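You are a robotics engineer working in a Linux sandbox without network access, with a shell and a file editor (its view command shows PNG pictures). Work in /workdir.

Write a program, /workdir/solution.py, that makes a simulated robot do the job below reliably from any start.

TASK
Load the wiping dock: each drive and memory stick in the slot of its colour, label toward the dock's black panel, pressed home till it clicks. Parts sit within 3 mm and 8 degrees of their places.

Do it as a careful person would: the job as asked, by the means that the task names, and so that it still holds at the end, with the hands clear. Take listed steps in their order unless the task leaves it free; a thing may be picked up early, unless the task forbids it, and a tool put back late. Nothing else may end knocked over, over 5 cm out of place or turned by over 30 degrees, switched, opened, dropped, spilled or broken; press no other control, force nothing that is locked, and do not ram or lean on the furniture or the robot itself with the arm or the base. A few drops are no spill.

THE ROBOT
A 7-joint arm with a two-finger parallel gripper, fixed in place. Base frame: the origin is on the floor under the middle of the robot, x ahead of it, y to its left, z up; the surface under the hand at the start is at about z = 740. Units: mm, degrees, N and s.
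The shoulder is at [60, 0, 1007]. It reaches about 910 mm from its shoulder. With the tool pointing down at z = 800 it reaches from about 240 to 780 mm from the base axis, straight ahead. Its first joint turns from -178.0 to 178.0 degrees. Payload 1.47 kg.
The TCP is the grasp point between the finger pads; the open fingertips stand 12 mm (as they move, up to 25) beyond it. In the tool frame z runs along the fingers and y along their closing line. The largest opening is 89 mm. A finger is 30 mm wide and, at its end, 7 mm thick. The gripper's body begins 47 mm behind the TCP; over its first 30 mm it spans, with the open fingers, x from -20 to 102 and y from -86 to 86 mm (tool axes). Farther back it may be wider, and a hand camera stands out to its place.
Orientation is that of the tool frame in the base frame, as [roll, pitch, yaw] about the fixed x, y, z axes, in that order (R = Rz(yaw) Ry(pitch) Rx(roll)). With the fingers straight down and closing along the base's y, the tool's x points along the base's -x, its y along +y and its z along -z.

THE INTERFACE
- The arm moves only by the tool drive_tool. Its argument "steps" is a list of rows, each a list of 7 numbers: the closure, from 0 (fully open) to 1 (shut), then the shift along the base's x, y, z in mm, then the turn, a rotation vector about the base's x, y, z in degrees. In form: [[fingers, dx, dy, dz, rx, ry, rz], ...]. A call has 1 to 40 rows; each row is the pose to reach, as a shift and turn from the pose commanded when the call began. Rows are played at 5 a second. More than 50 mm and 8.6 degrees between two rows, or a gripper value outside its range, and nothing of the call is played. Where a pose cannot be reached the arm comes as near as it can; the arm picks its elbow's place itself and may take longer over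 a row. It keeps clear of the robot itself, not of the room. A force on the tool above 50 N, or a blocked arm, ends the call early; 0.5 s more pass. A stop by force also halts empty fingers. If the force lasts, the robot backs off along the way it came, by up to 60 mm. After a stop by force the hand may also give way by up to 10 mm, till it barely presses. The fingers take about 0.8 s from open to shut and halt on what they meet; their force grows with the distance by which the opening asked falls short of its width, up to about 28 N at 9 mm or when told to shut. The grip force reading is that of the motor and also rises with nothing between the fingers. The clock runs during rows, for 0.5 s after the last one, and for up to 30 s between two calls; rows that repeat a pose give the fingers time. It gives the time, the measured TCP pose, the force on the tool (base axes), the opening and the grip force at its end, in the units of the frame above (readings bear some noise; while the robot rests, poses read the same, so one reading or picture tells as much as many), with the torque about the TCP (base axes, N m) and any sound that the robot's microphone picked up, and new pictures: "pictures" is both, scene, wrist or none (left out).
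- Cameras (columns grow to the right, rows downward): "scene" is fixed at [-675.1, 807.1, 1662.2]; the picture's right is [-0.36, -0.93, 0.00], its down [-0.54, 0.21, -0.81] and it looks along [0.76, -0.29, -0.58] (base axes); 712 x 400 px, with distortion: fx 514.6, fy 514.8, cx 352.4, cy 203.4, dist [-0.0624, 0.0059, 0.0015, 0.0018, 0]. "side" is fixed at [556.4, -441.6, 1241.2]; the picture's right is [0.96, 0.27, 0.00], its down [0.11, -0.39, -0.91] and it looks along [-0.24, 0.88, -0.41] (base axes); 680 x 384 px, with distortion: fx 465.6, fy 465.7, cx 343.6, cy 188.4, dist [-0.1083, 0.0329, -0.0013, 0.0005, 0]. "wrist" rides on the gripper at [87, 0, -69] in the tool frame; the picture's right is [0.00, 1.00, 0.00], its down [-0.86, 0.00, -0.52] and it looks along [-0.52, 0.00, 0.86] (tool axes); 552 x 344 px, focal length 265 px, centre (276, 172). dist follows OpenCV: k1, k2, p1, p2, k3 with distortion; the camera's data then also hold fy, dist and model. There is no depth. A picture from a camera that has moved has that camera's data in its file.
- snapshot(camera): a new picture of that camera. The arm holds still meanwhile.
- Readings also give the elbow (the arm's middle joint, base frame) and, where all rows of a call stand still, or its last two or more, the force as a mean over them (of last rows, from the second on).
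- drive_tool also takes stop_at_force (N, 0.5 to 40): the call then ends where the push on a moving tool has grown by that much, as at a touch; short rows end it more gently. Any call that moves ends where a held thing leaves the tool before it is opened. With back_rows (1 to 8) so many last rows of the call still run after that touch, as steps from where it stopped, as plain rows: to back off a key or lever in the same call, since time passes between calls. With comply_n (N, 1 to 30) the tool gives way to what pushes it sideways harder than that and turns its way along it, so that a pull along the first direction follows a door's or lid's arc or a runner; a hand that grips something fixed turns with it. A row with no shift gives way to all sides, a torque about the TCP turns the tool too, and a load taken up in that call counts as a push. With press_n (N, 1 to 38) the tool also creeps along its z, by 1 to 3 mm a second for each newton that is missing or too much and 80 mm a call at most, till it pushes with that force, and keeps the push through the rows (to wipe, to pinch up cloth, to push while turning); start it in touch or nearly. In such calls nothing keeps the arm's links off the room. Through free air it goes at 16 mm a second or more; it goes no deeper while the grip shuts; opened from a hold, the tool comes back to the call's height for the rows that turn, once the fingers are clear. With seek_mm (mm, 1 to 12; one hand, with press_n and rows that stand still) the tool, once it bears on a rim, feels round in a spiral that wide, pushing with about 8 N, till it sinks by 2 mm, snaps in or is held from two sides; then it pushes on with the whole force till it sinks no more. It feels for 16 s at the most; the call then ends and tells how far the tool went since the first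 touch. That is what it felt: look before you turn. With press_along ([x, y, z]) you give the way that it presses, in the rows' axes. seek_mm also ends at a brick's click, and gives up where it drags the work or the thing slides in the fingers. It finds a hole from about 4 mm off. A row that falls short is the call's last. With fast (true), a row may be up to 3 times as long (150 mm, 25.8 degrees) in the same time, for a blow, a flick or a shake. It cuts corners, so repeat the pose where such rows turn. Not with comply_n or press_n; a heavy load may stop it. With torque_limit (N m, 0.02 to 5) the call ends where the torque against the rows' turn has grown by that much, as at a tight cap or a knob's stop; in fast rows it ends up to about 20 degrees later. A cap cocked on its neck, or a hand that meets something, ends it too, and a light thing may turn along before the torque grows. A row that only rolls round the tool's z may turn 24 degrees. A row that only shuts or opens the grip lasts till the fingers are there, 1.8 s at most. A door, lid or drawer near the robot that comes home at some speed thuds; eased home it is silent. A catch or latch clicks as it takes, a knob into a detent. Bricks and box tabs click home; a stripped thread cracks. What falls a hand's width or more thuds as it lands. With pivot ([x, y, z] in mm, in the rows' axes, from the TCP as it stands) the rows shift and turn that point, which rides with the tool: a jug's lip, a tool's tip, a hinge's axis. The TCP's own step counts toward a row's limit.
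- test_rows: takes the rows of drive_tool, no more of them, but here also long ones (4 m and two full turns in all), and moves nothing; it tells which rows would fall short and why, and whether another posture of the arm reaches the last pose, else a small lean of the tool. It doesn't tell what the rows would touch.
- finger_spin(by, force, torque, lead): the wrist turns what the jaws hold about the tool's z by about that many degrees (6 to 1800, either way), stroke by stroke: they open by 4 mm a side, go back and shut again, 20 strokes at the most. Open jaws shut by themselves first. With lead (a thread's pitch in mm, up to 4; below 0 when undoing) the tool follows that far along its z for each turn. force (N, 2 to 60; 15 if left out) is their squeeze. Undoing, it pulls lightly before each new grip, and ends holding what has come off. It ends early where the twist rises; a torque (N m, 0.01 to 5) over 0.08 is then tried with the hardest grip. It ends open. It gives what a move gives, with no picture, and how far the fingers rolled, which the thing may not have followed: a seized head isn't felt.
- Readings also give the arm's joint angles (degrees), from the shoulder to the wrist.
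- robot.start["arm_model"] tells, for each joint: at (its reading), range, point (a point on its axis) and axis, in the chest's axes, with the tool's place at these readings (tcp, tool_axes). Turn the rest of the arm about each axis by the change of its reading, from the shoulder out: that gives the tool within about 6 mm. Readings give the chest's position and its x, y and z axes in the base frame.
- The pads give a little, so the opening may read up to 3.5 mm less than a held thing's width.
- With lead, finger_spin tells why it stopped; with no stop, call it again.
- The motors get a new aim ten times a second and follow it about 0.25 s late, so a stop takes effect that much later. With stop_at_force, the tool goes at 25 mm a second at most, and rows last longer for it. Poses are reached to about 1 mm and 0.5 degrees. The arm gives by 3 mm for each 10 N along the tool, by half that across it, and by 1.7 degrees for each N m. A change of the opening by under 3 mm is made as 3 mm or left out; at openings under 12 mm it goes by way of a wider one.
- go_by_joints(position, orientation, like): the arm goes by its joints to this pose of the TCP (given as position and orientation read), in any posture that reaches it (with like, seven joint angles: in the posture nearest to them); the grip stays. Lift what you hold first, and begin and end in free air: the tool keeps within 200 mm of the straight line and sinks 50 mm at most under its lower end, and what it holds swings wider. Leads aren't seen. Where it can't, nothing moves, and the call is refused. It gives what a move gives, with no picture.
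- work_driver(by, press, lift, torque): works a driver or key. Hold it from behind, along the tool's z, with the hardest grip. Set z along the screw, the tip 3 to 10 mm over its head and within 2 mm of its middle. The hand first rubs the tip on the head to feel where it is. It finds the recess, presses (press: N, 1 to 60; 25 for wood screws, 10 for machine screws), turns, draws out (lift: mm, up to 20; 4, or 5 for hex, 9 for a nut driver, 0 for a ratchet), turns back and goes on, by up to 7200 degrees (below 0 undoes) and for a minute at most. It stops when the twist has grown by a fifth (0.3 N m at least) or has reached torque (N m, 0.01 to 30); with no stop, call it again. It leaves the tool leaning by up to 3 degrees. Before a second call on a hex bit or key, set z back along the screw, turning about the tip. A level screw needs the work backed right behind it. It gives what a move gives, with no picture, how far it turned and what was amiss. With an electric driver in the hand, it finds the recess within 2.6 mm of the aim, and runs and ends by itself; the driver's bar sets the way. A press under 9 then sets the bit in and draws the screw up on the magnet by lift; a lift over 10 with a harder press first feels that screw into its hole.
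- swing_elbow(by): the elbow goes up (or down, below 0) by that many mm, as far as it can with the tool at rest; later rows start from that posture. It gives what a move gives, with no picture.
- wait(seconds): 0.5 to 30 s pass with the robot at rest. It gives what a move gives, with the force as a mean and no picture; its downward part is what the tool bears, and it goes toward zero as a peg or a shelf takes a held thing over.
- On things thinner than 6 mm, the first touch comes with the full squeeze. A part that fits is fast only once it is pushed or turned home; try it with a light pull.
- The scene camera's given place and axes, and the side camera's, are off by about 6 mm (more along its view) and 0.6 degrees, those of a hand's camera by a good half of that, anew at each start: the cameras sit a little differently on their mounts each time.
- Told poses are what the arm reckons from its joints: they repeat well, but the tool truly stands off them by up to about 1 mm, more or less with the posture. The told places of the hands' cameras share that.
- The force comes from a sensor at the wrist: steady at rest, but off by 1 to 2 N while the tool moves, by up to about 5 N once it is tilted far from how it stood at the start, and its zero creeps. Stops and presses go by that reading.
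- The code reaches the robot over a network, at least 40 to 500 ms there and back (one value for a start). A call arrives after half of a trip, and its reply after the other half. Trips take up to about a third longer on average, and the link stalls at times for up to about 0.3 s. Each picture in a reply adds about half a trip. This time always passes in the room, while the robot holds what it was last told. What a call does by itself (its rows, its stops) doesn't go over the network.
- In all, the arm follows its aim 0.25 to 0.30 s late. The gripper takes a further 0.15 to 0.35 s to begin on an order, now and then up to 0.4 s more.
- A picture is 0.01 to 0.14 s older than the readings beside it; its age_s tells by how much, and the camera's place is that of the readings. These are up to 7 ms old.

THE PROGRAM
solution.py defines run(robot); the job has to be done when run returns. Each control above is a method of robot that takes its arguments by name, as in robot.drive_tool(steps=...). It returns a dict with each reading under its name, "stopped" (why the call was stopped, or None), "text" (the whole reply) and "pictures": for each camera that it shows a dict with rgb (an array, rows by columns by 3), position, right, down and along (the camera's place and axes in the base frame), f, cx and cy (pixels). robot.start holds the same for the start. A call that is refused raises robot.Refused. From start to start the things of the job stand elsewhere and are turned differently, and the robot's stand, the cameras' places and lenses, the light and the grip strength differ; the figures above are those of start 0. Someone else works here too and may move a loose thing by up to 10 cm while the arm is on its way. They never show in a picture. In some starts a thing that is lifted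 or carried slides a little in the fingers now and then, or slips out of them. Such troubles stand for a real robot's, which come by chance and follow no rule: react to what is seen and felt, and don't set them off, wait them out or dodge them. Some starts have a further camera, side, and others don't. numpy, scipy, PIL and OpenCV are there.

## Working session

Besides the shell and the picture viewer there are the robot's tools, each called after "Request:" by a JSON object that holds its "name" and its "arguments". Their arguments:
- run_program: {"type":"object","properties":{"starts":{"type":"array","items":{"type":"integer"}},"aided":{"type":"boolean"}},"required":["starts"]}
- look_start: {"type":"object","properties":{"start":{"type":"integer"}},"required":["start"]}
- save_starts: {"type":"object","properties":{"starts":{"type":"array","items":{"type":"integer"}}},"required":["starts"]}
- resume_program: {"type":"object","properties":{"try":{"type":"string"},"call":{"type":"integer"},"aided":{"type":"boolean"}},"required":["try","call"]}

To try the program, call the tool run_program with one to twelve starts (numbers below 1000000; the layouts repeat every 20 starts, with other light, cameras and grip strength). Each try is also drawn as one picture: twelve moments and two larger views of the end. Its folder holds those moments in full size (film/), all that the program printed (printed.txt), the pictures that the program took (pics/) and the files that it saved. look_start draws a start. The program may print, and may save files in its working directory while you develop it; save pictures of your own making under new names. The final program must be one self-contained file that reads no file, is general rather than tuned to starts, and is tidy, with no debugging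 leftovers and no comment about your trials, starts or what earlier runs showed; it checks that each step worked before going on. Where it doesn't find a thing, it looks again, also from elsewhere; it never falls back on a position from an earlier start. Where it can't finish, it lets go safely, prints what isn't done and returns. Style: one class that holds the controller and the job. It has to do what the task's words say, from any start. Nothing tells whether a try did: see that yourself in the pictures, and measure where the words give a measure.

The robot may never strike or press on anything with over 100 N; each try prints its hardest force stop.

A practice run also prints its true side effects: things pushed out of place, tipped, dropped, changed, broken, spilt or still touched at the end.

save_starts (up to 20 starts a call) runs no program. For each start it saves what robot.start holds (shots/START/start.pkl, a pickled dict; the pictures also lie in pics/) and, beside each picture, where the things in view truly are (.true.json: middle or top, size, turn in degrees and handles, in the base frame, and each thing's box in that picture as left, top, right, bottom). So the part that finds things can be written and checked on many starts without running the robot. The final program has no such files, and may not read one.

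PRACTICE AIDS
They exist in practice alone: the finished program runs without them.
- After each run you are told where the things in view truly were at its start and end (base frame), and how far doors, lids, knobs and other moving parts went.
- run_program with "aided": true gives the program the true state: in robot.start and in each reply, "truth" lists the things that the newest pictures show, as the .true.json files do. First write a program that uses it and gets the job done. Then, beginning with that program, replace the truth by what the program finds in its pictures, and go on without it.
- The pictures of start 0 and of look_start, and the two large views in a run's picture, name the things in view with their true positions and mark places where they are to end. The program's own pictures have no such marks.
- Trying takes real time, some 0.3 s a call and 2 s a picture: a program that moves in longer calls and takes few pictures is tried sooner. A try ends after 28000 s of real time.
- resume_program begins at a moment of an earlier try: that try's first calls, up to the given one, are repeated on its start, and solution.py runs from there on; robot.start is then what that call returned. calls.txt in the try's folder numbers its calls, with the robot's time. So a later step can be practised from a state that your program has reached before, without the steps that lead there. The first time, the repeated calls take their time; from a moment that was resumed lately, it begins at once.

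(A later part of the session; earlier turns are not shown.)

View /workdir/pics/a.png

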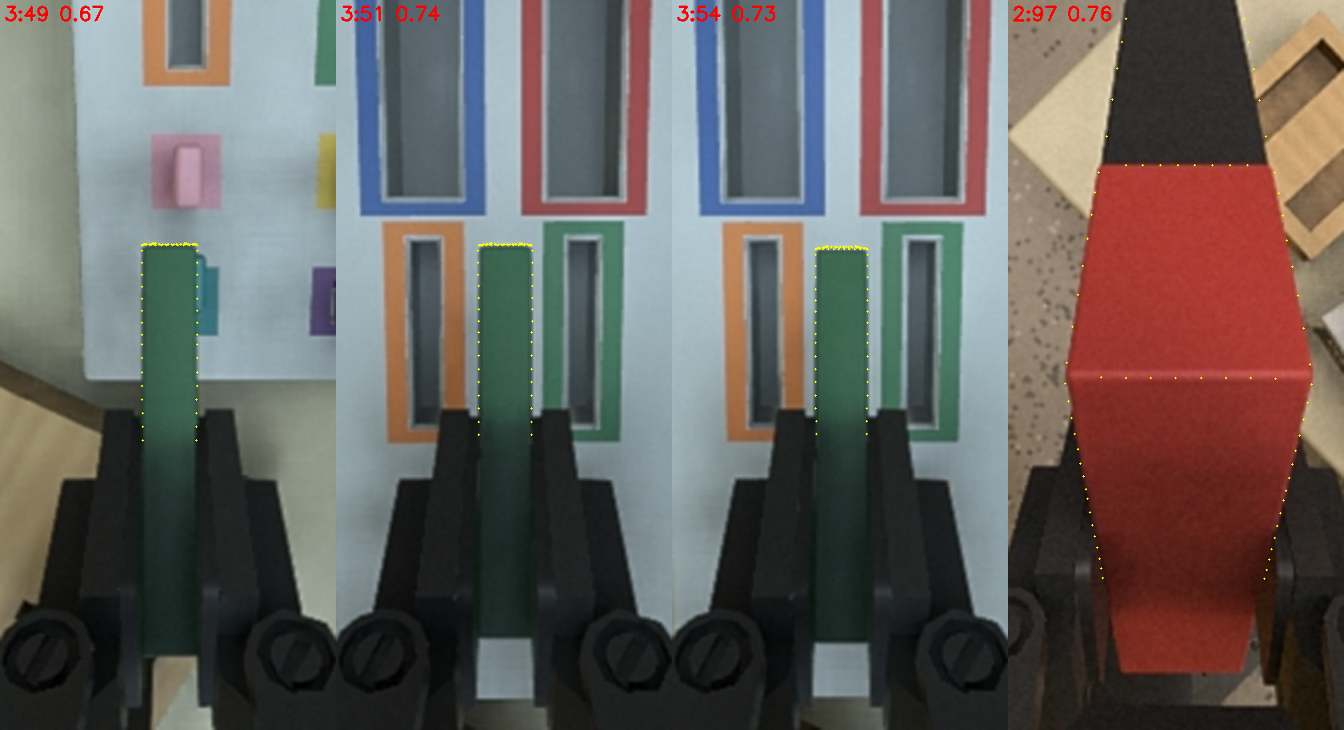

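```bash
cd /workdir && wc -l src/*.py && cat mk.sh && cat src/vision.py
```

```text
  859 src/core.py
   52 src/dev.py
   26 src/drops.py
   70 src/exp1.py
   36 src/exp2.py
   16 src/exp3.py
  795 src/vision.py
 1854 total
#!/bin/sh
cd /workdir
if [ "$1" = final ]; then cat src/vision.py src/core.py > solution.py; else cat src/vision.py src/core.py src/dev.py $1 > solution.py; fi
python -m py_compile solution.py
"""Load the wiping dock: every drive and memory stick into the slot of its colour.

Lengths are in mm, angles in degrees, forces in N.  A part's own frame has its
origin in the middle of its top, x along its width, z up and its label toward -y.
The dock's frame has its origin in the middle of its top and its black panel
toward -y, so a part that sits right has the dock's yaw.
"""
from contextlib import suppress
from functools import cache
from itertools import product
from types import SimpleNamespace as Record

import cv2
import numpy as np
from scipy.optimize import least_squares
from scipy.spatial.transform import Rotation

UP = np.array([0.0, 0.0, 1.0])
TABLE = 740.0
DOCK_SIZE = np.array([320.0, 140.0, 62.0])
HOLDER_HEIGHT = 30.0

DOWNWARD = np.diag([1.0, -1.0, -1.0])
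PAD_CENTRE = 8.0
CAMERA_PLACE = np.array([87.0, 0.0, -69.0])
CAMERA_AXES = Rotation.from_euler("zy", [90, -31.15], degrees=True).as_matrix()

# band: height of the coloured piece; stand: its top over the table while in the holder;
# depth: how far it goes into the dock; rim: the coloured frame round its slot;
# sink: how far under its top the TCP takes it.
STICK = Record(name="memory stick", width=18.1, thick=8.0, height=56.0, band=44.0, edge=1.8,
               stand=74.0, depth=12.0, rim=(27.0, 25.5), sink=10.0)
LAPTOP = Record(name="laptop drive", width=69.8, thick=9.7, height=100.0, band=28.0, edge=0.0,
                stand=110.0, depth=28.0, rim=(85.4, 30.9), sink=27.0)
DESKTOP = Record(name="desktop drive", width=101.8, thick=26.1, height=147.0, band=41.2, edge=0.0,
                 stand=157.0, depth=40.0, rim=(117.1, 47.3), sink=21.0)

# Kind of part and place of its slot on the dock.
SLOTS = {
    "purple": (STICK, (127, 30)), "yellow": (STICK, (79, 30)),
    "teal": (STICK, (127, -30)), "pink": (STICK, (79, -30)),
    "orange": (LAPTOP, (7, -30)), "green": (LAPTOP, (7, 30)),
    "blue": (DESKTOP, (-96, -30)), "red": (DESKTOP, (-96, 30)),
}

# Each colour as a line through the chroma plane, from its lit to its shaded look.
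CHROMA = {
    "purple": [(0.16, -0.20), (0.25, -0.22), (0.26, -0.10)],
    "yellow": [(0.08, 0.48), (0.13, 0.75), (0.19, 1.05)],
    "teal": [(-0.25, -0.15), (-0.33, -0.15), (-0.47, -0.28)],
    "pink": [(0.19, 0.05), (0.28, 0.13), (0.34, 0.32)],
    "orange": [(0.34, 0.56), (0.39, 0.70), (0.44, 0.95)],
    "green": [(-0.26, 0.04), (-0.32, 0.07), (-0.33, 0.17)],
    "blue": [(-0.07, -0.30), (-0.15, -0.40), (-0.20, -0.48)],
    "red": [(0.54, 0.33), (0.66, 0.43), (0.82, 0.55)],
}

SQUARE_TURNS = Rotation.create_group("O").as_matrix()
SIDES = np.array([[1.0, 0, 0], [-1, 0, 0], [0, 1, 0], [0, -1, 0]])


# ---------------------------------------------------------------- geometry

def wrap(angle):
    return (angle + 180.0) % 360.0 - 180.0


def turn(axis, angle):
    return Rotation.from_euler(axis, angle, degrees=True).as_matrix()


def level(angle):
    """The level unit vector at this angle from the base's x."""
    return np.array([np.cos(np.radians(angle)), np.sin(np.radians(angle)), 0.0])


def placed(points, pose):
    """Points of an upright thing at pose (x, y, z, yaw), in the base frame."""
    return np.asarray(points, float) @ turn("z", pose[3]).T + pose[:3]


def box_corners(half_x, half_y, low, high):
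    return np.array([[x, y, z] for x in (-half_x, half_x) for y in (-half_y, half_y)
                     for z in (low, high)], float)


def box_distances(points, box):
    """How far points are from an upright box, given by the pose of its top and its size; below 0 inside."""
    pose, size = box
    beyond = abs((points - pose[:3]) @ turn("z", pose[3]) + size[2] / 2 * UP) - size / 2
    return np.linalg.norm(np.maximum(beyond, 0), axis=-1) + np.minimum(beyond.max(axis=-1), 0)


def size_of(kind):
    return np.array([kind.width, kind.thick, kind.height])


# ---------------------------------------------------------------- pictures

def make_view(picture, opening, mount=np.zeros(6), white=None):
    """A wrist picture with its camera; mount corrects the told camera by a shift and a turn."""
    told = Rotation.from_matrix(np.array([picture[k] for k in ("right", "down", "along")]).T)
    view = Record(rgb=np.asarray(picture["rgb"], np.float32), told_axes=told.as_matrix(),
                  told_place=np.array(picture["position"], float), f=picture["f"],
                  centre=np.array([picture["cx"], picture["cy"]]) - 0.5, likeness={},
                  source=(picture, opening))
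    view.axes, view.place = mounted(view, mount)
    view.tool_axes = view.told_axes @ CAMERA_AXES.T
    view.tool_place = view.told_place - view.tool_axes @ CAMERA_PLACE
    view.clear = np.ones(view.rgb.shape[:2], np.float32)
    view.clear[[0, 1, -2, -1]] = view.clear[:, [0, 1, -2, -1]] = 0
    for side in (-1, 1):
        finger = np.array([[x, side * (opening / 2 + y), z] for x in (-16, 16)
                           for y, z in ((0, 26), (10, 26), (0, -47), (38, -47))])
        hide(view, finger @ view.tool_axes.T + view.tool_place)
    smooth = cv2.GaussianBlur(view.rgb, (0, 0), 0.7)
    if white is None:
        light = smooth.min(axis=2)
        white = np.median(smooth[light >= np.percentile(light, 95)], axis=0)
    logs = np.log((smooth + 4) / (white + 4)).astype(np.float32)
    view.chroma = logs @ np.array([[0.7071, 0.4082], [-0.7071, 0.4082], [0, -0.8165]], np.float32)
    view.light = (smooth / white).max(axis=2).astype(np.float32)
    return view


def mounted(view, mount):
    return (view.told_axes @ Rotation.from_rotvec(mount[3:], degrees=True).as_matrix(),
            view.told_place + view.told_axes @ mount[:3])


def project(view, points, camera=None):
    axes, place = camera or (view.axes, view.place)
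    local = (points - place) @ axes
    return local[..., :2] / np.maximum(local[..., 2:], 1.0) * view.f + view.centre


def hide(view, points):
    """Leave out of a view what lies behind the body with these corners."""
    if ((points - view.place) @ view.axes[:, 2]).min() > 10:
        pixels = np.clip(project(view, points), -3000, 3000).round().astype(np.int32)
        cv2.fillConvexPoly(view.clear, cv2.convexHull(pixels), 0)


def on_plane(view, pixels, height):
    """Where the rays through these pixels meet a level plane."""
    flat = (np.asarray(pixels, float) - view.centre) / view.f
    rays = np.concatenate([flat, np.ones_like(flat[..., :1])], axis=-1) @ view.axes.T
    return view.place + rays * (height - view.place[2]) / np.minimum(rays[..., 2:], -1e-3)


def sample(image, pixels):
    """The image at any array of pixel places; zero outside it."""
    flat = np.clip(pixels.reshape(-1, 2), -9, 9999).astype(np.float32)
    count = len(flat)
    grid = np.zeros((count // 1024 + 1, 1024, 2), np.float32)
    grid.reshape(-1, 2)[:count] = flat
    values = cv2.remap(image, grid, None, cv2.INTER_LINEAR)
    return values.reshape(-1, *image.shape[2:])[:count].reshape(pixels.shape[:-1] + image.shape[2:])


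def likeness(view, colour):
    """For each pixel, from 0 to 1, how much it looks like this colour."""
    if colour not in view.likeness:
        line = np.array(CHROMA[colour], np.float32)
        distance = np.full(view.light.shape, np.inf, np.float32)
        for start, step in zip(line, np.diff(line, axis=0)):
            offset = view.chroma - start
            along = np.clip(offset @ step / (step @ step), 0, 1)
            distance = np.minimum(distance, np.linalg.norm(offset - along[..., None] * step, axis=2))
        view.likeness[colour] = (np.clip((0.115 - distance) / 0.06, 0, 1)
                                 * np.clip((view.light - 0.12) / 0.06, 0, 1))
    return view.likeness[colour]


def find_edges(view, colour, pixels, normals, reach):
    """Along each outward normal, the point where the colour ends, and whether it is there."""
    steps = np.arange(-reach - 2.5, reach + 2.51, 0.25)
    lines = pixels[:, None] + normals[:, None] * steps[:, None]
    rgb, like = sample(view.rgb, lines), sample(likeness(view, colour), lines)
    middle = steps[10:-10]
    drop = np.maximum(like[:, :-20], like[:, 4:-16]) - np.minimum(like[:, 20:], like[:, 16:-4])
    slope = np.linalg.norm(rgb[:, 4:] - rgb[:, :-4], axis=2)
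    merit = slope[:, 8:-8] * np.clip(drop, 0, 1)
    best = merit.argmax(axis=1)
    rows = np.arange(len(pixels))[:, None]
    window = best[:, None] + 8 + np.arange(-6, 7)
    weight = np.clip(slope[rows, window] - 0.4 * slope[rows, window[:, 6:7]], 0, None)
    offset = (weight * steps[2:-2][window]).sum(axis=1) / (weight.sum(axis=1) + 1e-9)
    seen = sample(view.clear, lines).min(axis=1) > 0.99
    found = seen & (merit.max(axis=1) > 3) & (drop[rows[:, 0], best] > 0.35) & (abs(offset) <= middle[-1])
    return pixels + normals * offset[:, None], found, seen


def image_normals(view, points, tangents, outward):
    pixels = project(view, points)
    normals = (project(view, points + tangents) - pixels)[:, ::-1] * [1, -1]
    normals /= np.linalg.norm(normals, axis=1, keepdims=True) + 1e-9
    side = np.sign(((project(view, points + outward) - pixels) * normals).sum(axis=1))
    return pixels, normals * side[:, None]


# ---------------------------------------------------------------- the dock

def seat(colour, dock):
    """The pose of a part that is home in its slot."""
    kind, slot = SLOTS[colour]
    return np.array([*placed([*slot, kind.height - kind.depth], dock), dock[3]])


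def rim_outline(colour):
    """Points round a slot's coloured rim, with their outward directions."""
    kind, slot = SLOTS[colour]
    size = np.array([*kind.rim, 0.0])
    points, outward = [], []
    for side in SIDES:
        along = np.cross(UP, side)
        length = abs(along @ size)
        for share in np.linspace(-0.38, 0.38, int(length / 4)):
            points.append(np.array([*slot, 0.0]) + side * size / 2 + along * share * length)
            outward.append(side)
    return np.array(points), np.array(outward)


RIMS = {colour: rim_outline(colour) for colour in SLOTS}


def rim_edges(view, pose, reach):
    """The rim points that are found in a view (in the dock's frame, as pixels, with normals) and how many should be."""
    found_points, found_pixels, found_normals, in_view = [], [], [], 0
    axes = turn("z", pose[3])
    for colour, (points, outward) in RIMS.items():
        outward = outward @ axes.T
        pixels, normals = image_normals(view, placed(points, pose), np.cross(UP, outward), outward)
        edges, found, seen = find_edges(view, colour, pixels, normals, reach)
        beyond = edges + 2.5 * normals
        found &= (np.linalg.norm(sample(view.chroma, beyond), axis=1) < 0.15) & (sample(view.light, beyond) > 0.45)
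        found_points.append(points[found])
        found_pixels.append(edges[found])
        found_normals.append(normals[found])
        in_view += seen.sum()
    return np.vstack(found_points), np.vstack(found_pixels), np.vstack(found_normals), in_view


def fit_dock(views, pose, mount, calibrate=False, reaches=(5, 3, 2)):
    """Refine the dock's pose on its rims; to calibrate, also its height and the camera's mount.

    Also tells how many rim points are in view and how many of them support the pose.
    """
    start = np.concatenate([pose, [0.0], mount])
    free = np.ones(11, bool) if calibrate else np.array([1, 1, 0, 1, 1] + [0] * 6, bool)
    firmness = np.array([0.2, 0.2, 0.2, 0.6, 1, 0.05, 0.05, 0.05, 1, 1, 1])
    state = start.copy()

    def residuals(values):
        state[free] = values
        parts = [((project(view, placed(points, state), mounted(view, state[5:])) - pixels) * normals).sum(axis=1)
                 + state[4] for view, (points, pixels, normals, _) in zip(views, edges)]
        return np.concatenate(parts + [firmness * (state - start)])

    for reach in reaches:
        for view in views:
            view.axes, view.place = mounted(view, state[5:])
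        edges = [rim_edges(view, state[:4], reach) for view in views]
        in_view = sum(e[3] for e in edges)
        if sum(len(e[0]) for e in edges) < 12:
            return Record(pose=np.array(pose), mount=mount, support=0, in_view=in_view)
        result = least_squares(residuals, state[free], loss="cauchy", f_scale=reach / 6)
        misses = residuals(result.x)[:-len(state)]
    return Record(pose=state[:4].copy(), mount=state[5:].copy(), support=(abs(misses) < 0.7).sum(), in_view=in_view)


def search_dock(view, height):
    """The likeliest pose of the dock in a view and its score, by its pattern of colours."""
    cell, cells = 4.0, 260
    middle = on_plane(view, view.centre, height)
    chroma = view.chroma * np.clip((view.light - 0.2) / 0.2, 0, 1)[..., None]
    chroma = chroma / np.maximum(np.linalg.norm(chroma, axis=2, keepdims=True), 0.3)
    size = (DOCK_SIZE[1::-1] / cell).astype(int)
    pattern = np.zeros((*size, 2), np.float32)
    spots = (np.stack(np.meshgrid(*map(np.arange, size[::-1])), axis=-1) + 0.5) * cell - DOCK_SIZE[:2] / 2
    for colour, (kind, slot) in SLOTS.items():
        offset = abs(spots - slot)
        rim = (offset < np.array(kind.rim) / 2).all(axis=2) & ~(offset < np.array(kind.rim) / 2 - [6, 8]).all(axis=2)
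        pattern[rim] = CHROMA[colour][1] / np.linalg.norm(CHROMA[colour][1])
    pattern -= pattern.mean(axis=(0, 1))
    steps = (np.arange(cells) - (cells - 1) / 2) * cell
    grid = np.stack([*np.meshgrid(steps, steps), np.zeros((cells, cells))], axis=-1)
    best_score, best_pose = -1.0, None
    for yaw in np.arange(-180, 180, 3.0):
        frame = np.array([*middle, yaw])
        plan = sample(chroma, project(view, placed(grid, frame)))
        scores = cv2.matchTemplate(plan, pattern, cv2.TM_CCORR) / (pattern ** 2).sum()
        _, score, _, corner = cv2.minMaxLoc(scores)
        if score > best_score:
            centre = steps[list(corner)] + (size[::-1] - 1) * cell / 2
            best_score, best_pose = score, np.array([*placed([*centre, 0], frame), yaw])
    return best_pose, best_score


def dock_white(views, pose):
    """The colour of the dock's white top, as this camera shows it."""
    points = placed([[x, y, 0] for x in range(-150, 151, 10) for y in (-62, 0, 62)], pose)
    colours = []
    for view in views:
        pixels = project(view, points)
        colours.append(sample(view.rgb, pixels)[sample(view.clear, pixels) > 0.99])
    return np.median(np.vstack(colours), axis=0)


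# ---------------------------------------------------------------- the parts

def silhouette(view, kind, axes, origin):
    """Points on the outline of a part's coloured piece (own frame), with their image normals."""
    corners = box_corners(kind.width / 2 - kind.edge, kind.thick / 2 - kind.edge, kind.edge - kind.band, -kind.edge)
< truncated lines 328-561 >
..., held_cues(view, colour)
    cell, cells, steps = 0.4 if kind is STICK else 0.55, 800, np.arange(-80, 81)
    corner = np.array([-400, 0, -240]) * cell
    origins = np.stack(np.meshgrid(steps, [0], steps, indexing="ij"), axis=-1)[:, 0] * cell

    @cache
    def section(cue, y):
        """A cue's image as it falls on a plane parallel to the pads."""
        corners = np.array([[0, 0], [0, 1], [1, 0], [1, 1]], np.float32) * 80 + [240, 360]
        points = corner + np.insert(corners[:, ::-1] * cell, 1, y, axis=1)
        pixels = project(view, points @ view.tool_axes.T + view.tool_place)
        warp = cv2.getPerspectiveTransform(corners.astype(np.float32), pixels.astype(np.float32))
        return cv2.warpPerspective(cues[cue][1].astype(np.float32), warp, (cells, cells), flags=cv2.WARP_INVERSE_MAP | cv2.INTER_LINEAR)

    best = Record(score=-np.inf)
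    for tilt in np.arange(-20, 56, cell):
        axes = turn("y", -tilt) @ DOWNWARD
        x, _, z = np.moveaxis(-origins @ axes, -1, 0)
        sums, weights = np.zeros((2, *x.shape), np.float32), np.zeros(2)
        for cue, (lines, _, weight) in enumerate(cues):
            for line in lines:
                on_face = int(line[0, 2] < -1)
                weights[on_face] += weight
                for y, (row, _, column) in zip(line[:, 1], np.round((line @ axes.T + origins[0, 0] - corner) / cell).astype(int)):
                    sums[on_face] += weight / len(line) * section(cue, y * axes[1, 1])[row:row + len(x), column:column + len(x)]
        in_sight = face_in_sight(view, kind, view.tool_axes @ axes, x)
        aside, slide = abs(x - centred(grip, tilt)), abs(z - grip[2])
        scores = (sums[0] + in_sight * sums[1] + (1 - in_sight) * 0.55 * weights[1]
                  - 0.05 * np.minimum(aside, 2) - 0.01 * aside - 0.008 * abs(tilt - grip[3])
                  - (0.08 * np.maximum(slide - 1, 0) if firm else 0.003 * slide) - 0.05 * np.maximum(grip[2] - 5 - z, 0))
        if scores.max() / weights.sum() > best.score:
            index = np.unravel_index(scores.argmax(), x.shape)
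            best = Record(score=scores.max() / weights.sum(), grip=np.array([x[index], 0, z[index], tilt]))
    return best


def fit_held(view, colour, grip, firm=False):
    """The grip as a view shows it, for a part that may have slid and turned; firm says that its depth is known."""
    kind, model = SLOTS[colour][0], held_model(SLOTS[colour][0])
    rough = search_held(view, colour, grip, firm)
    edges = np.concatenate([model.across, model.along])
    lengthwise = np.arange(len(edges)) >= len(model.across)
    on_centre = abs(rough.grip[0] - centred(grip, rough.grip[3])) < 2.5

    def edge_pixels(state):
        axes, origin = held_frame(view, state)
        return project(view, edges @ axes.T + origin)

    def residuals(state):
        misses = ((edge_pixels(state).reshape(-1, 2) - found) * normals).sum(axis=1)
        misses += state[4] * np.repeat(lengthwise, edges.shape[1])
        aside = 0.7 * (state[0] - centred(grip, state[3])) if on_centre else 0.3 * (state[0] - rough.grip[0])
        return np.concatenate([trust * np.arcsinh(misses / 0.5) * 0.5, 0.3 * (state[2:4] - rough.grip[2:]),
                               [aside, firm * (state[2] - grip[2]), state[1], 4 * state[4]]])

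    state = np.append(rough.grip, 0.0)
    for reach in (2.0, 1.5):
        pixels = edge_pixels(state)
        normals = (pixels[:, -1] - pixels[:, 0])[:, ::-1] * [1, -1]
        normals /= np.linalg.norm(normals, axis=1, keepdims=True) + 1e-9
        normals[lengthwise] *= np.sign(normals[lengthwise, :1] * edges[lengthwise, 0, 1:2])
        normals = np.repeat(normals, edges.shape[1], axis=0)
        found, trust = strongest_edges(view, pixels.reshape(-1, 2), normals, reach)
        in_sight = face_in_sight(view, kind, held_frame(view, state)[0], state[0])
        trust *= np.repeat(np.where(edges[:, 0, 2] < -1, in_sight, 1), edges.shape[1])
        state = least_squares(residuals, state).x
    return Record(grip=state[:4], score=rough.score)


def strongest_edges(view, pixels, normals, reach):
    """Along each normal, the point where the picture changes most, and how far to trust it."""
    steps = np.arange(-reach - 2, reach + 2.01, 0.25)
    rgb = sample(view.rgb, pixels[:, None] + normals[:, None] * steps[:, None])
    slope = np.linalg.norm(rgb[:, 4:] - rgb[:, :-4], axis=2)
    rows = np.arange(len(pixels))[:, None]
    window = slope[:, 6:-6].argmax(axis=1)[:, None] + np.arange(13)
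    peak = slope[rows, window[:, 6:7]]
    weight = np.clip(slope[rows, window] - 0.4 * peak, 0, None)
    offset = (weight * steps[2:-2][window]).sum(axis=1) / (weight.sum(axis=1) + 1e-9)
    return pixels + normals * offset[:, None], np.clip((peak[:, 0] - 4) / 12, 0, 1)


# ---------------------------------------------------------------- a part that has fallen

def box_surface(half_x, half_y, low, high, cell):
    """Points spread over a box's faces, with the face's normal times the area that each stands for."""
    start, size = np.array([-half_x, -half_y, low]), np.array([2 * half_x, 2 * half_y, high - low])
    counts = np.maximum(np.round(size / cell), 2).astype(int)
    points, areas = [], []
    for axis, normal in enumerate(np.eye(3)):
        for side in (0, 1):
            shares = [[side] if other == axis else (np.arange(count) + 0.5) / count for other, count in enumerate(counts)]
            face = start + np.stack(np.meshgrid(*shares), axis=-1).reshape(-1, 3) * size
            points.append(face)
            areas.append(np.tile((2 * side - 1) * normal * size.prod() / size[axis] / len(face), (len(face), 1)))
    return np.vstack(points), np.vstack(areas)


def depth_map(view, boxes, table):
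    """For each pixel, how far along the camera's axis the table or the nearest of these boxes is."""
    pixels = np.stack(np.meshgrid(*map(np.arange, view.clear.shape[::-1])), axis=-1)
    rays = np.concatenate([(pixels - view.centre) / view.f, np.ones_like(pixels[..., :1])], axis=-1) @ view.axes.T
    depth = (table - view.place[2]) / np.minimum(rays[..., 2], -1e-3)
    for pose, size in boxes:
        axes = turn("z", pose[3])
        middle = (pose[:3] - size[2] / 2 * UP - view.place) @ axes
        crossings = np.array([middle - size / 2, middle + size / 2])[:, None, None] / (rays @ axes + 1e-9)
        entry, leave = crossings.min(axis=0).max(axis=-1), crossings.max(axis=0).min(axis=-1)
        depth = np.where((0 < entry) & (entry < leave), np.minimum(depth, entry), depth)
    return depth.astype(np.float32)


def sightings(view, image, points):
    """An image at these points, and whether each is in sight."""
    layers = sample(np.dstack([image, view.clear, view.depth]), project(view, points))
    return layers[..., 0], layers[..., 1] * ((points - view.place) @ view.axes[:, 2] < layers[..., 2] + 5)


def surface_score(views, images, surface, axes, origins):
    """For each pose of a surface, the mean of the images over it, counting what is out of sight as 0."""
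    points = np.einsum("nij,mj->nmi", axes, surface[0]) + origins[:, None]
    areas = np.einsum("nij,mj->nmi", axes, surface[1])
    total = 0.0
    for view, image in zip(views, images):
        way = view.place - origins
        facing = np.maximum(np.einsum("nmi,ni->nm", areas, way / np.linalg.norm(way, axis=1, keepdims=True)), 0)
        values, in_sight = sightings(view, image, points)
        total += (values * in_sight * facing).sum(axis=1) / np.sqrt(facing.sum(axis=1))
    return total / len(views) / np.sqrt(np.linalg.norm(surface[1], axis=1).sum() / 4)


def colour_spots(views, colour, near, radius, table, boxes):
    """Places in free space that show a colour in most of the views that see them."""
    cell = 2.5 + SLOTS[colour][0].thick / 10
    steps = np.arange(-radius, radius, cell)
    spots = np.stack(np.meshgrid(near[0] + steps, near[1] + steps, np.arange(table + 2, table + 230, cell)), axis=-1)
    spots = spots[np.linalg.norm((spots - near)[..., :2], axis=-1) < radius]
    spots = spots[sum(sample(likeness(view, colour) * view.clear, project(view, spots)) for view in views) > 1.3]
    values, in_sight = np.transpose([sightings(view, likeness(view, colour), spots) for view in views], (1, 0, 2))
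    good = (values * in_sight).sum(axis=0) > np.maximum(0.6 * in_sight.sum(axis=0), 1.3)
    return spots[good & (np.min([box_distances(spots, box) for box in boxes], axis=0) > 2)]


def bridge_label(view, colour, near):
    """Let the label of a stick count as its colour, by filling short gaps between coloured pixels."""
    reach = int(15 * view.f / np.linalg.norm(view.place - near))
    filled = likeness(view, colour)
    others = np.max([likeness(view, other) for other in SLOTS if SLOTS[other][0] is not STICK], axis=0)
    plain = filled * view.clear * (1 - cv2.dilate(cv2.erode(others, np.ones((2, 2), np.uint8)), np.ones((9, 9), np.uint8)))
    for angle in range(0, 180, 10):
        end = np.round(reach * level(angle)[:2]).astype(int)
        line = cv2.line(np.zeros((2 * reach + 1,) * 2, np.uint8), (reach - end).tolist(), (reach + end).tolist(), 1)
        filled = np.maximum(filled, cv2.morphologyEx(plain, cv2.MORPH_CLOSE, line | line[::-1, ::-1]))
    view.likeness[colour] = filled


def height_under(place, table, boxes):
    """The height of the highest surface under a place."""
    return max([table] + [box[0][2] for box in boxes
                          if box[0][2] < place[2] and box_distances(np.array([*place[:2], box[0][2] - 1]), box) < 2])


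def search_band(views, colour, spots, table):
    """Axes and middle of the coloured piece that covers its colour best, by annealing from these spots."""
    kind = SLOTS[colour][0]
    random = np.random.default_rng(0)
    band = box_surface(kind.width / 2, kind.thick / 2, -kind.band / 2, kind.band / 2, max(kind.width, kind.band) / 8)
    count = 1200
    turns = Rotation.from_euler("z", random.uniform(0, 360, (4 * count, 1)), degrees=True) * Rotation.from_matrix(
        random.choice(SQUARE_TURNS, 4 * count)) * Rotation.from_rotvec(
        random.normal(size=(4 * count, 3)) * random.choice([0, 0.4], (4 * count, 1)))
    middles = random.choice(spots, 4 * count)
    for heat in np.geomspace(1, 0.06, 12):
        images = [2 * cv2.GaussianBlur(likeness(view, colour), (0, 0), 0.5 + 2 * heat) - 0.8 for view in views]
        lowest = middles[:, 2] - abs(turns.as_matrix()[:, 2]) @ [kind.width, kind.thick, kind.band] / 2
        scores = surface_score(views, images, band, turns.as_matrix(), middles) - 0.05 * np.maximum(table - lowest, 0)
        best = np.argsort(-scores)[:count // 15]
        result = turns[best[0]].as_matrix(), middles[best[0]]
        parents = np.resize(best, count)
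        noise = heat * random.normal(size=(count, 6)) * (np.arange(count) >= len(best))[:, None]
        turns = Rotation.from_rotvec(0.2 * noise[:, :3]) * turns[parents]
        middles = middles[parents] + 4 * noise[:, 3:]
    return result


def refine_fallen(views, colour, axes, middle, table, boxes):
    """Fit the coloured piece to its outline; where it seems to rest on a face, take that as level."""
    kind = SLOTS[colour][0]

    def fit(axes, middle, height_spread, tilt_spread):
        def frame(state):
            turned = Rotation.from_rotvec(state[3:], degrees=True).as_matrix() @ axes
            return turned, state[:3] + turned[:, 2] * kind.band / 2

        spread = np.array([6, 6, height_spread, tilt_spread, tilt_spread, 10])
        state, share = fit_part(views, colour, frame, [*middle, 0, 0, 0], spread)
        return Record(axes=frame(state)[0], middle=state[:3], size=size_of(kind), share=share)

    free, resting = fit(axes, middle, 6.0, 10.0), []
    for upward, axis in enumerate(free.axes.T):
        levelling = Rotation.align_vectors([UP], [axis * np.sign(axis[2])])[0]
        axes = levelling.as_matrix() @ free.axes
        lying = np.array([*free.middle[:2], height_under(free.middle, table, boxes) + size_of(kind)[upward] / 2])
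        if kind is STICK and abs(free.axes[2, 2]) < 0.3 and abs(lying[2] - free.middle[2]) < 8:
            resting.append((fit(axes, lying, 0.005, 0.005), 0.5))
        elif np.degrees(levelling.magnitude()) < 15:
            resting.append((fit(axes, free.middle, 6.0, 0.005), 0.85))
    part = max((part for part, needed in resting if part.share >= needed * free.share), key=lambda part: part.share, default=free)
    part.share = max(part.share, free.share)
    return part


def body_evidence(views, kind, axes, middle, table, boxes):
    """How well the pictures and the room bear out a part's uncoloured end, for a coloured piece at this pose."""
    half = (6.0, 2.3) if kind is STICK else (kind.width / 2, kind.thick / 2)
    body = box_surface(*half, kind.band / 2 - kind.height, -kind.band / 2 - 2, kind.height / 14)
    images = []
    for view in views:
        grey = np.clip((0.22 - np.linalg.norm(view.chroma, axis=2)) / 0.12, 0, 1)
        slope = np.linalg.norm(np.gradient(np.log(view.light + 0.1)), axis=0)
        busy = np.clip(cv2.GaussianBlur(slope, (0, 0), 1.5 if kind is STICK else 3) / 0.05, 0, 1)
        dark = np.clip((0.45 - view.light) / 0.15, 0, 1)
        images.append((grey * (1 - dark) * (0.3 + 0.7 * busy) if kind is STICK else np.maximum(dark, busy)).astype(np.float32))
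    points = body[0] @ axes.T + middle
    inside = np.min([box_distances(points, box) for box in boxes], axis=0) < -3
    return (surface_score(views, images, body, axes[None], middle[None])[0] + 0.12 * axes[2, 2]
            - 0.5 * inside.mean() - 5 * (points[:, 2] < table - 4).mean())


def find_fallen(views, colour, near, radius, table, boxes):
    """Axes and origin of a part that lies, leans or stands anywhere near a place, or None."""
    kind = SLOTS[colour][0]
    for view in views:
        view.depth = depth_map(view, boxes, table)
        if kind is STICK:
            bridge_label(view, colour, np.array([*near[:2], table]))
    spots, found = colour_spots(views, colour, near, radius, table, boxes), []
    while len(spots) > 10 and len(found) < 3:
        part = refine_fallen(views, colour, *search_band(views, colour, spots, table), table, boxes)
        options = [(body_evidence(views, kind, axes, part.middle, table, boxes), axes) for axes in (part.axes, part.axes @ DOWNWARD)]
        evidence, part.axes = max(options, key=lambda option: option[0])
        part.origin, part.quality = part.middle + part.axes[:, 2] * kind.band / 2, part.share + 0.2 * evidence
        found.append(part)
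        for view in views:
            explained = Record(**{**vars(view), "clear": np.ones_like(view.clear)})
            hide(explained, box_corners(kind.width / 2 + 3, kind.thick / 2 + 3, -kind.band - 3, 3) @ part.axes.T + part.origin)
            spots = spots[sample(explained.clear, project(view, spots)) > 0.5]
    return max((part for part in found if part.share > 0.3), key=lambda part: part.quality, default=None)
```

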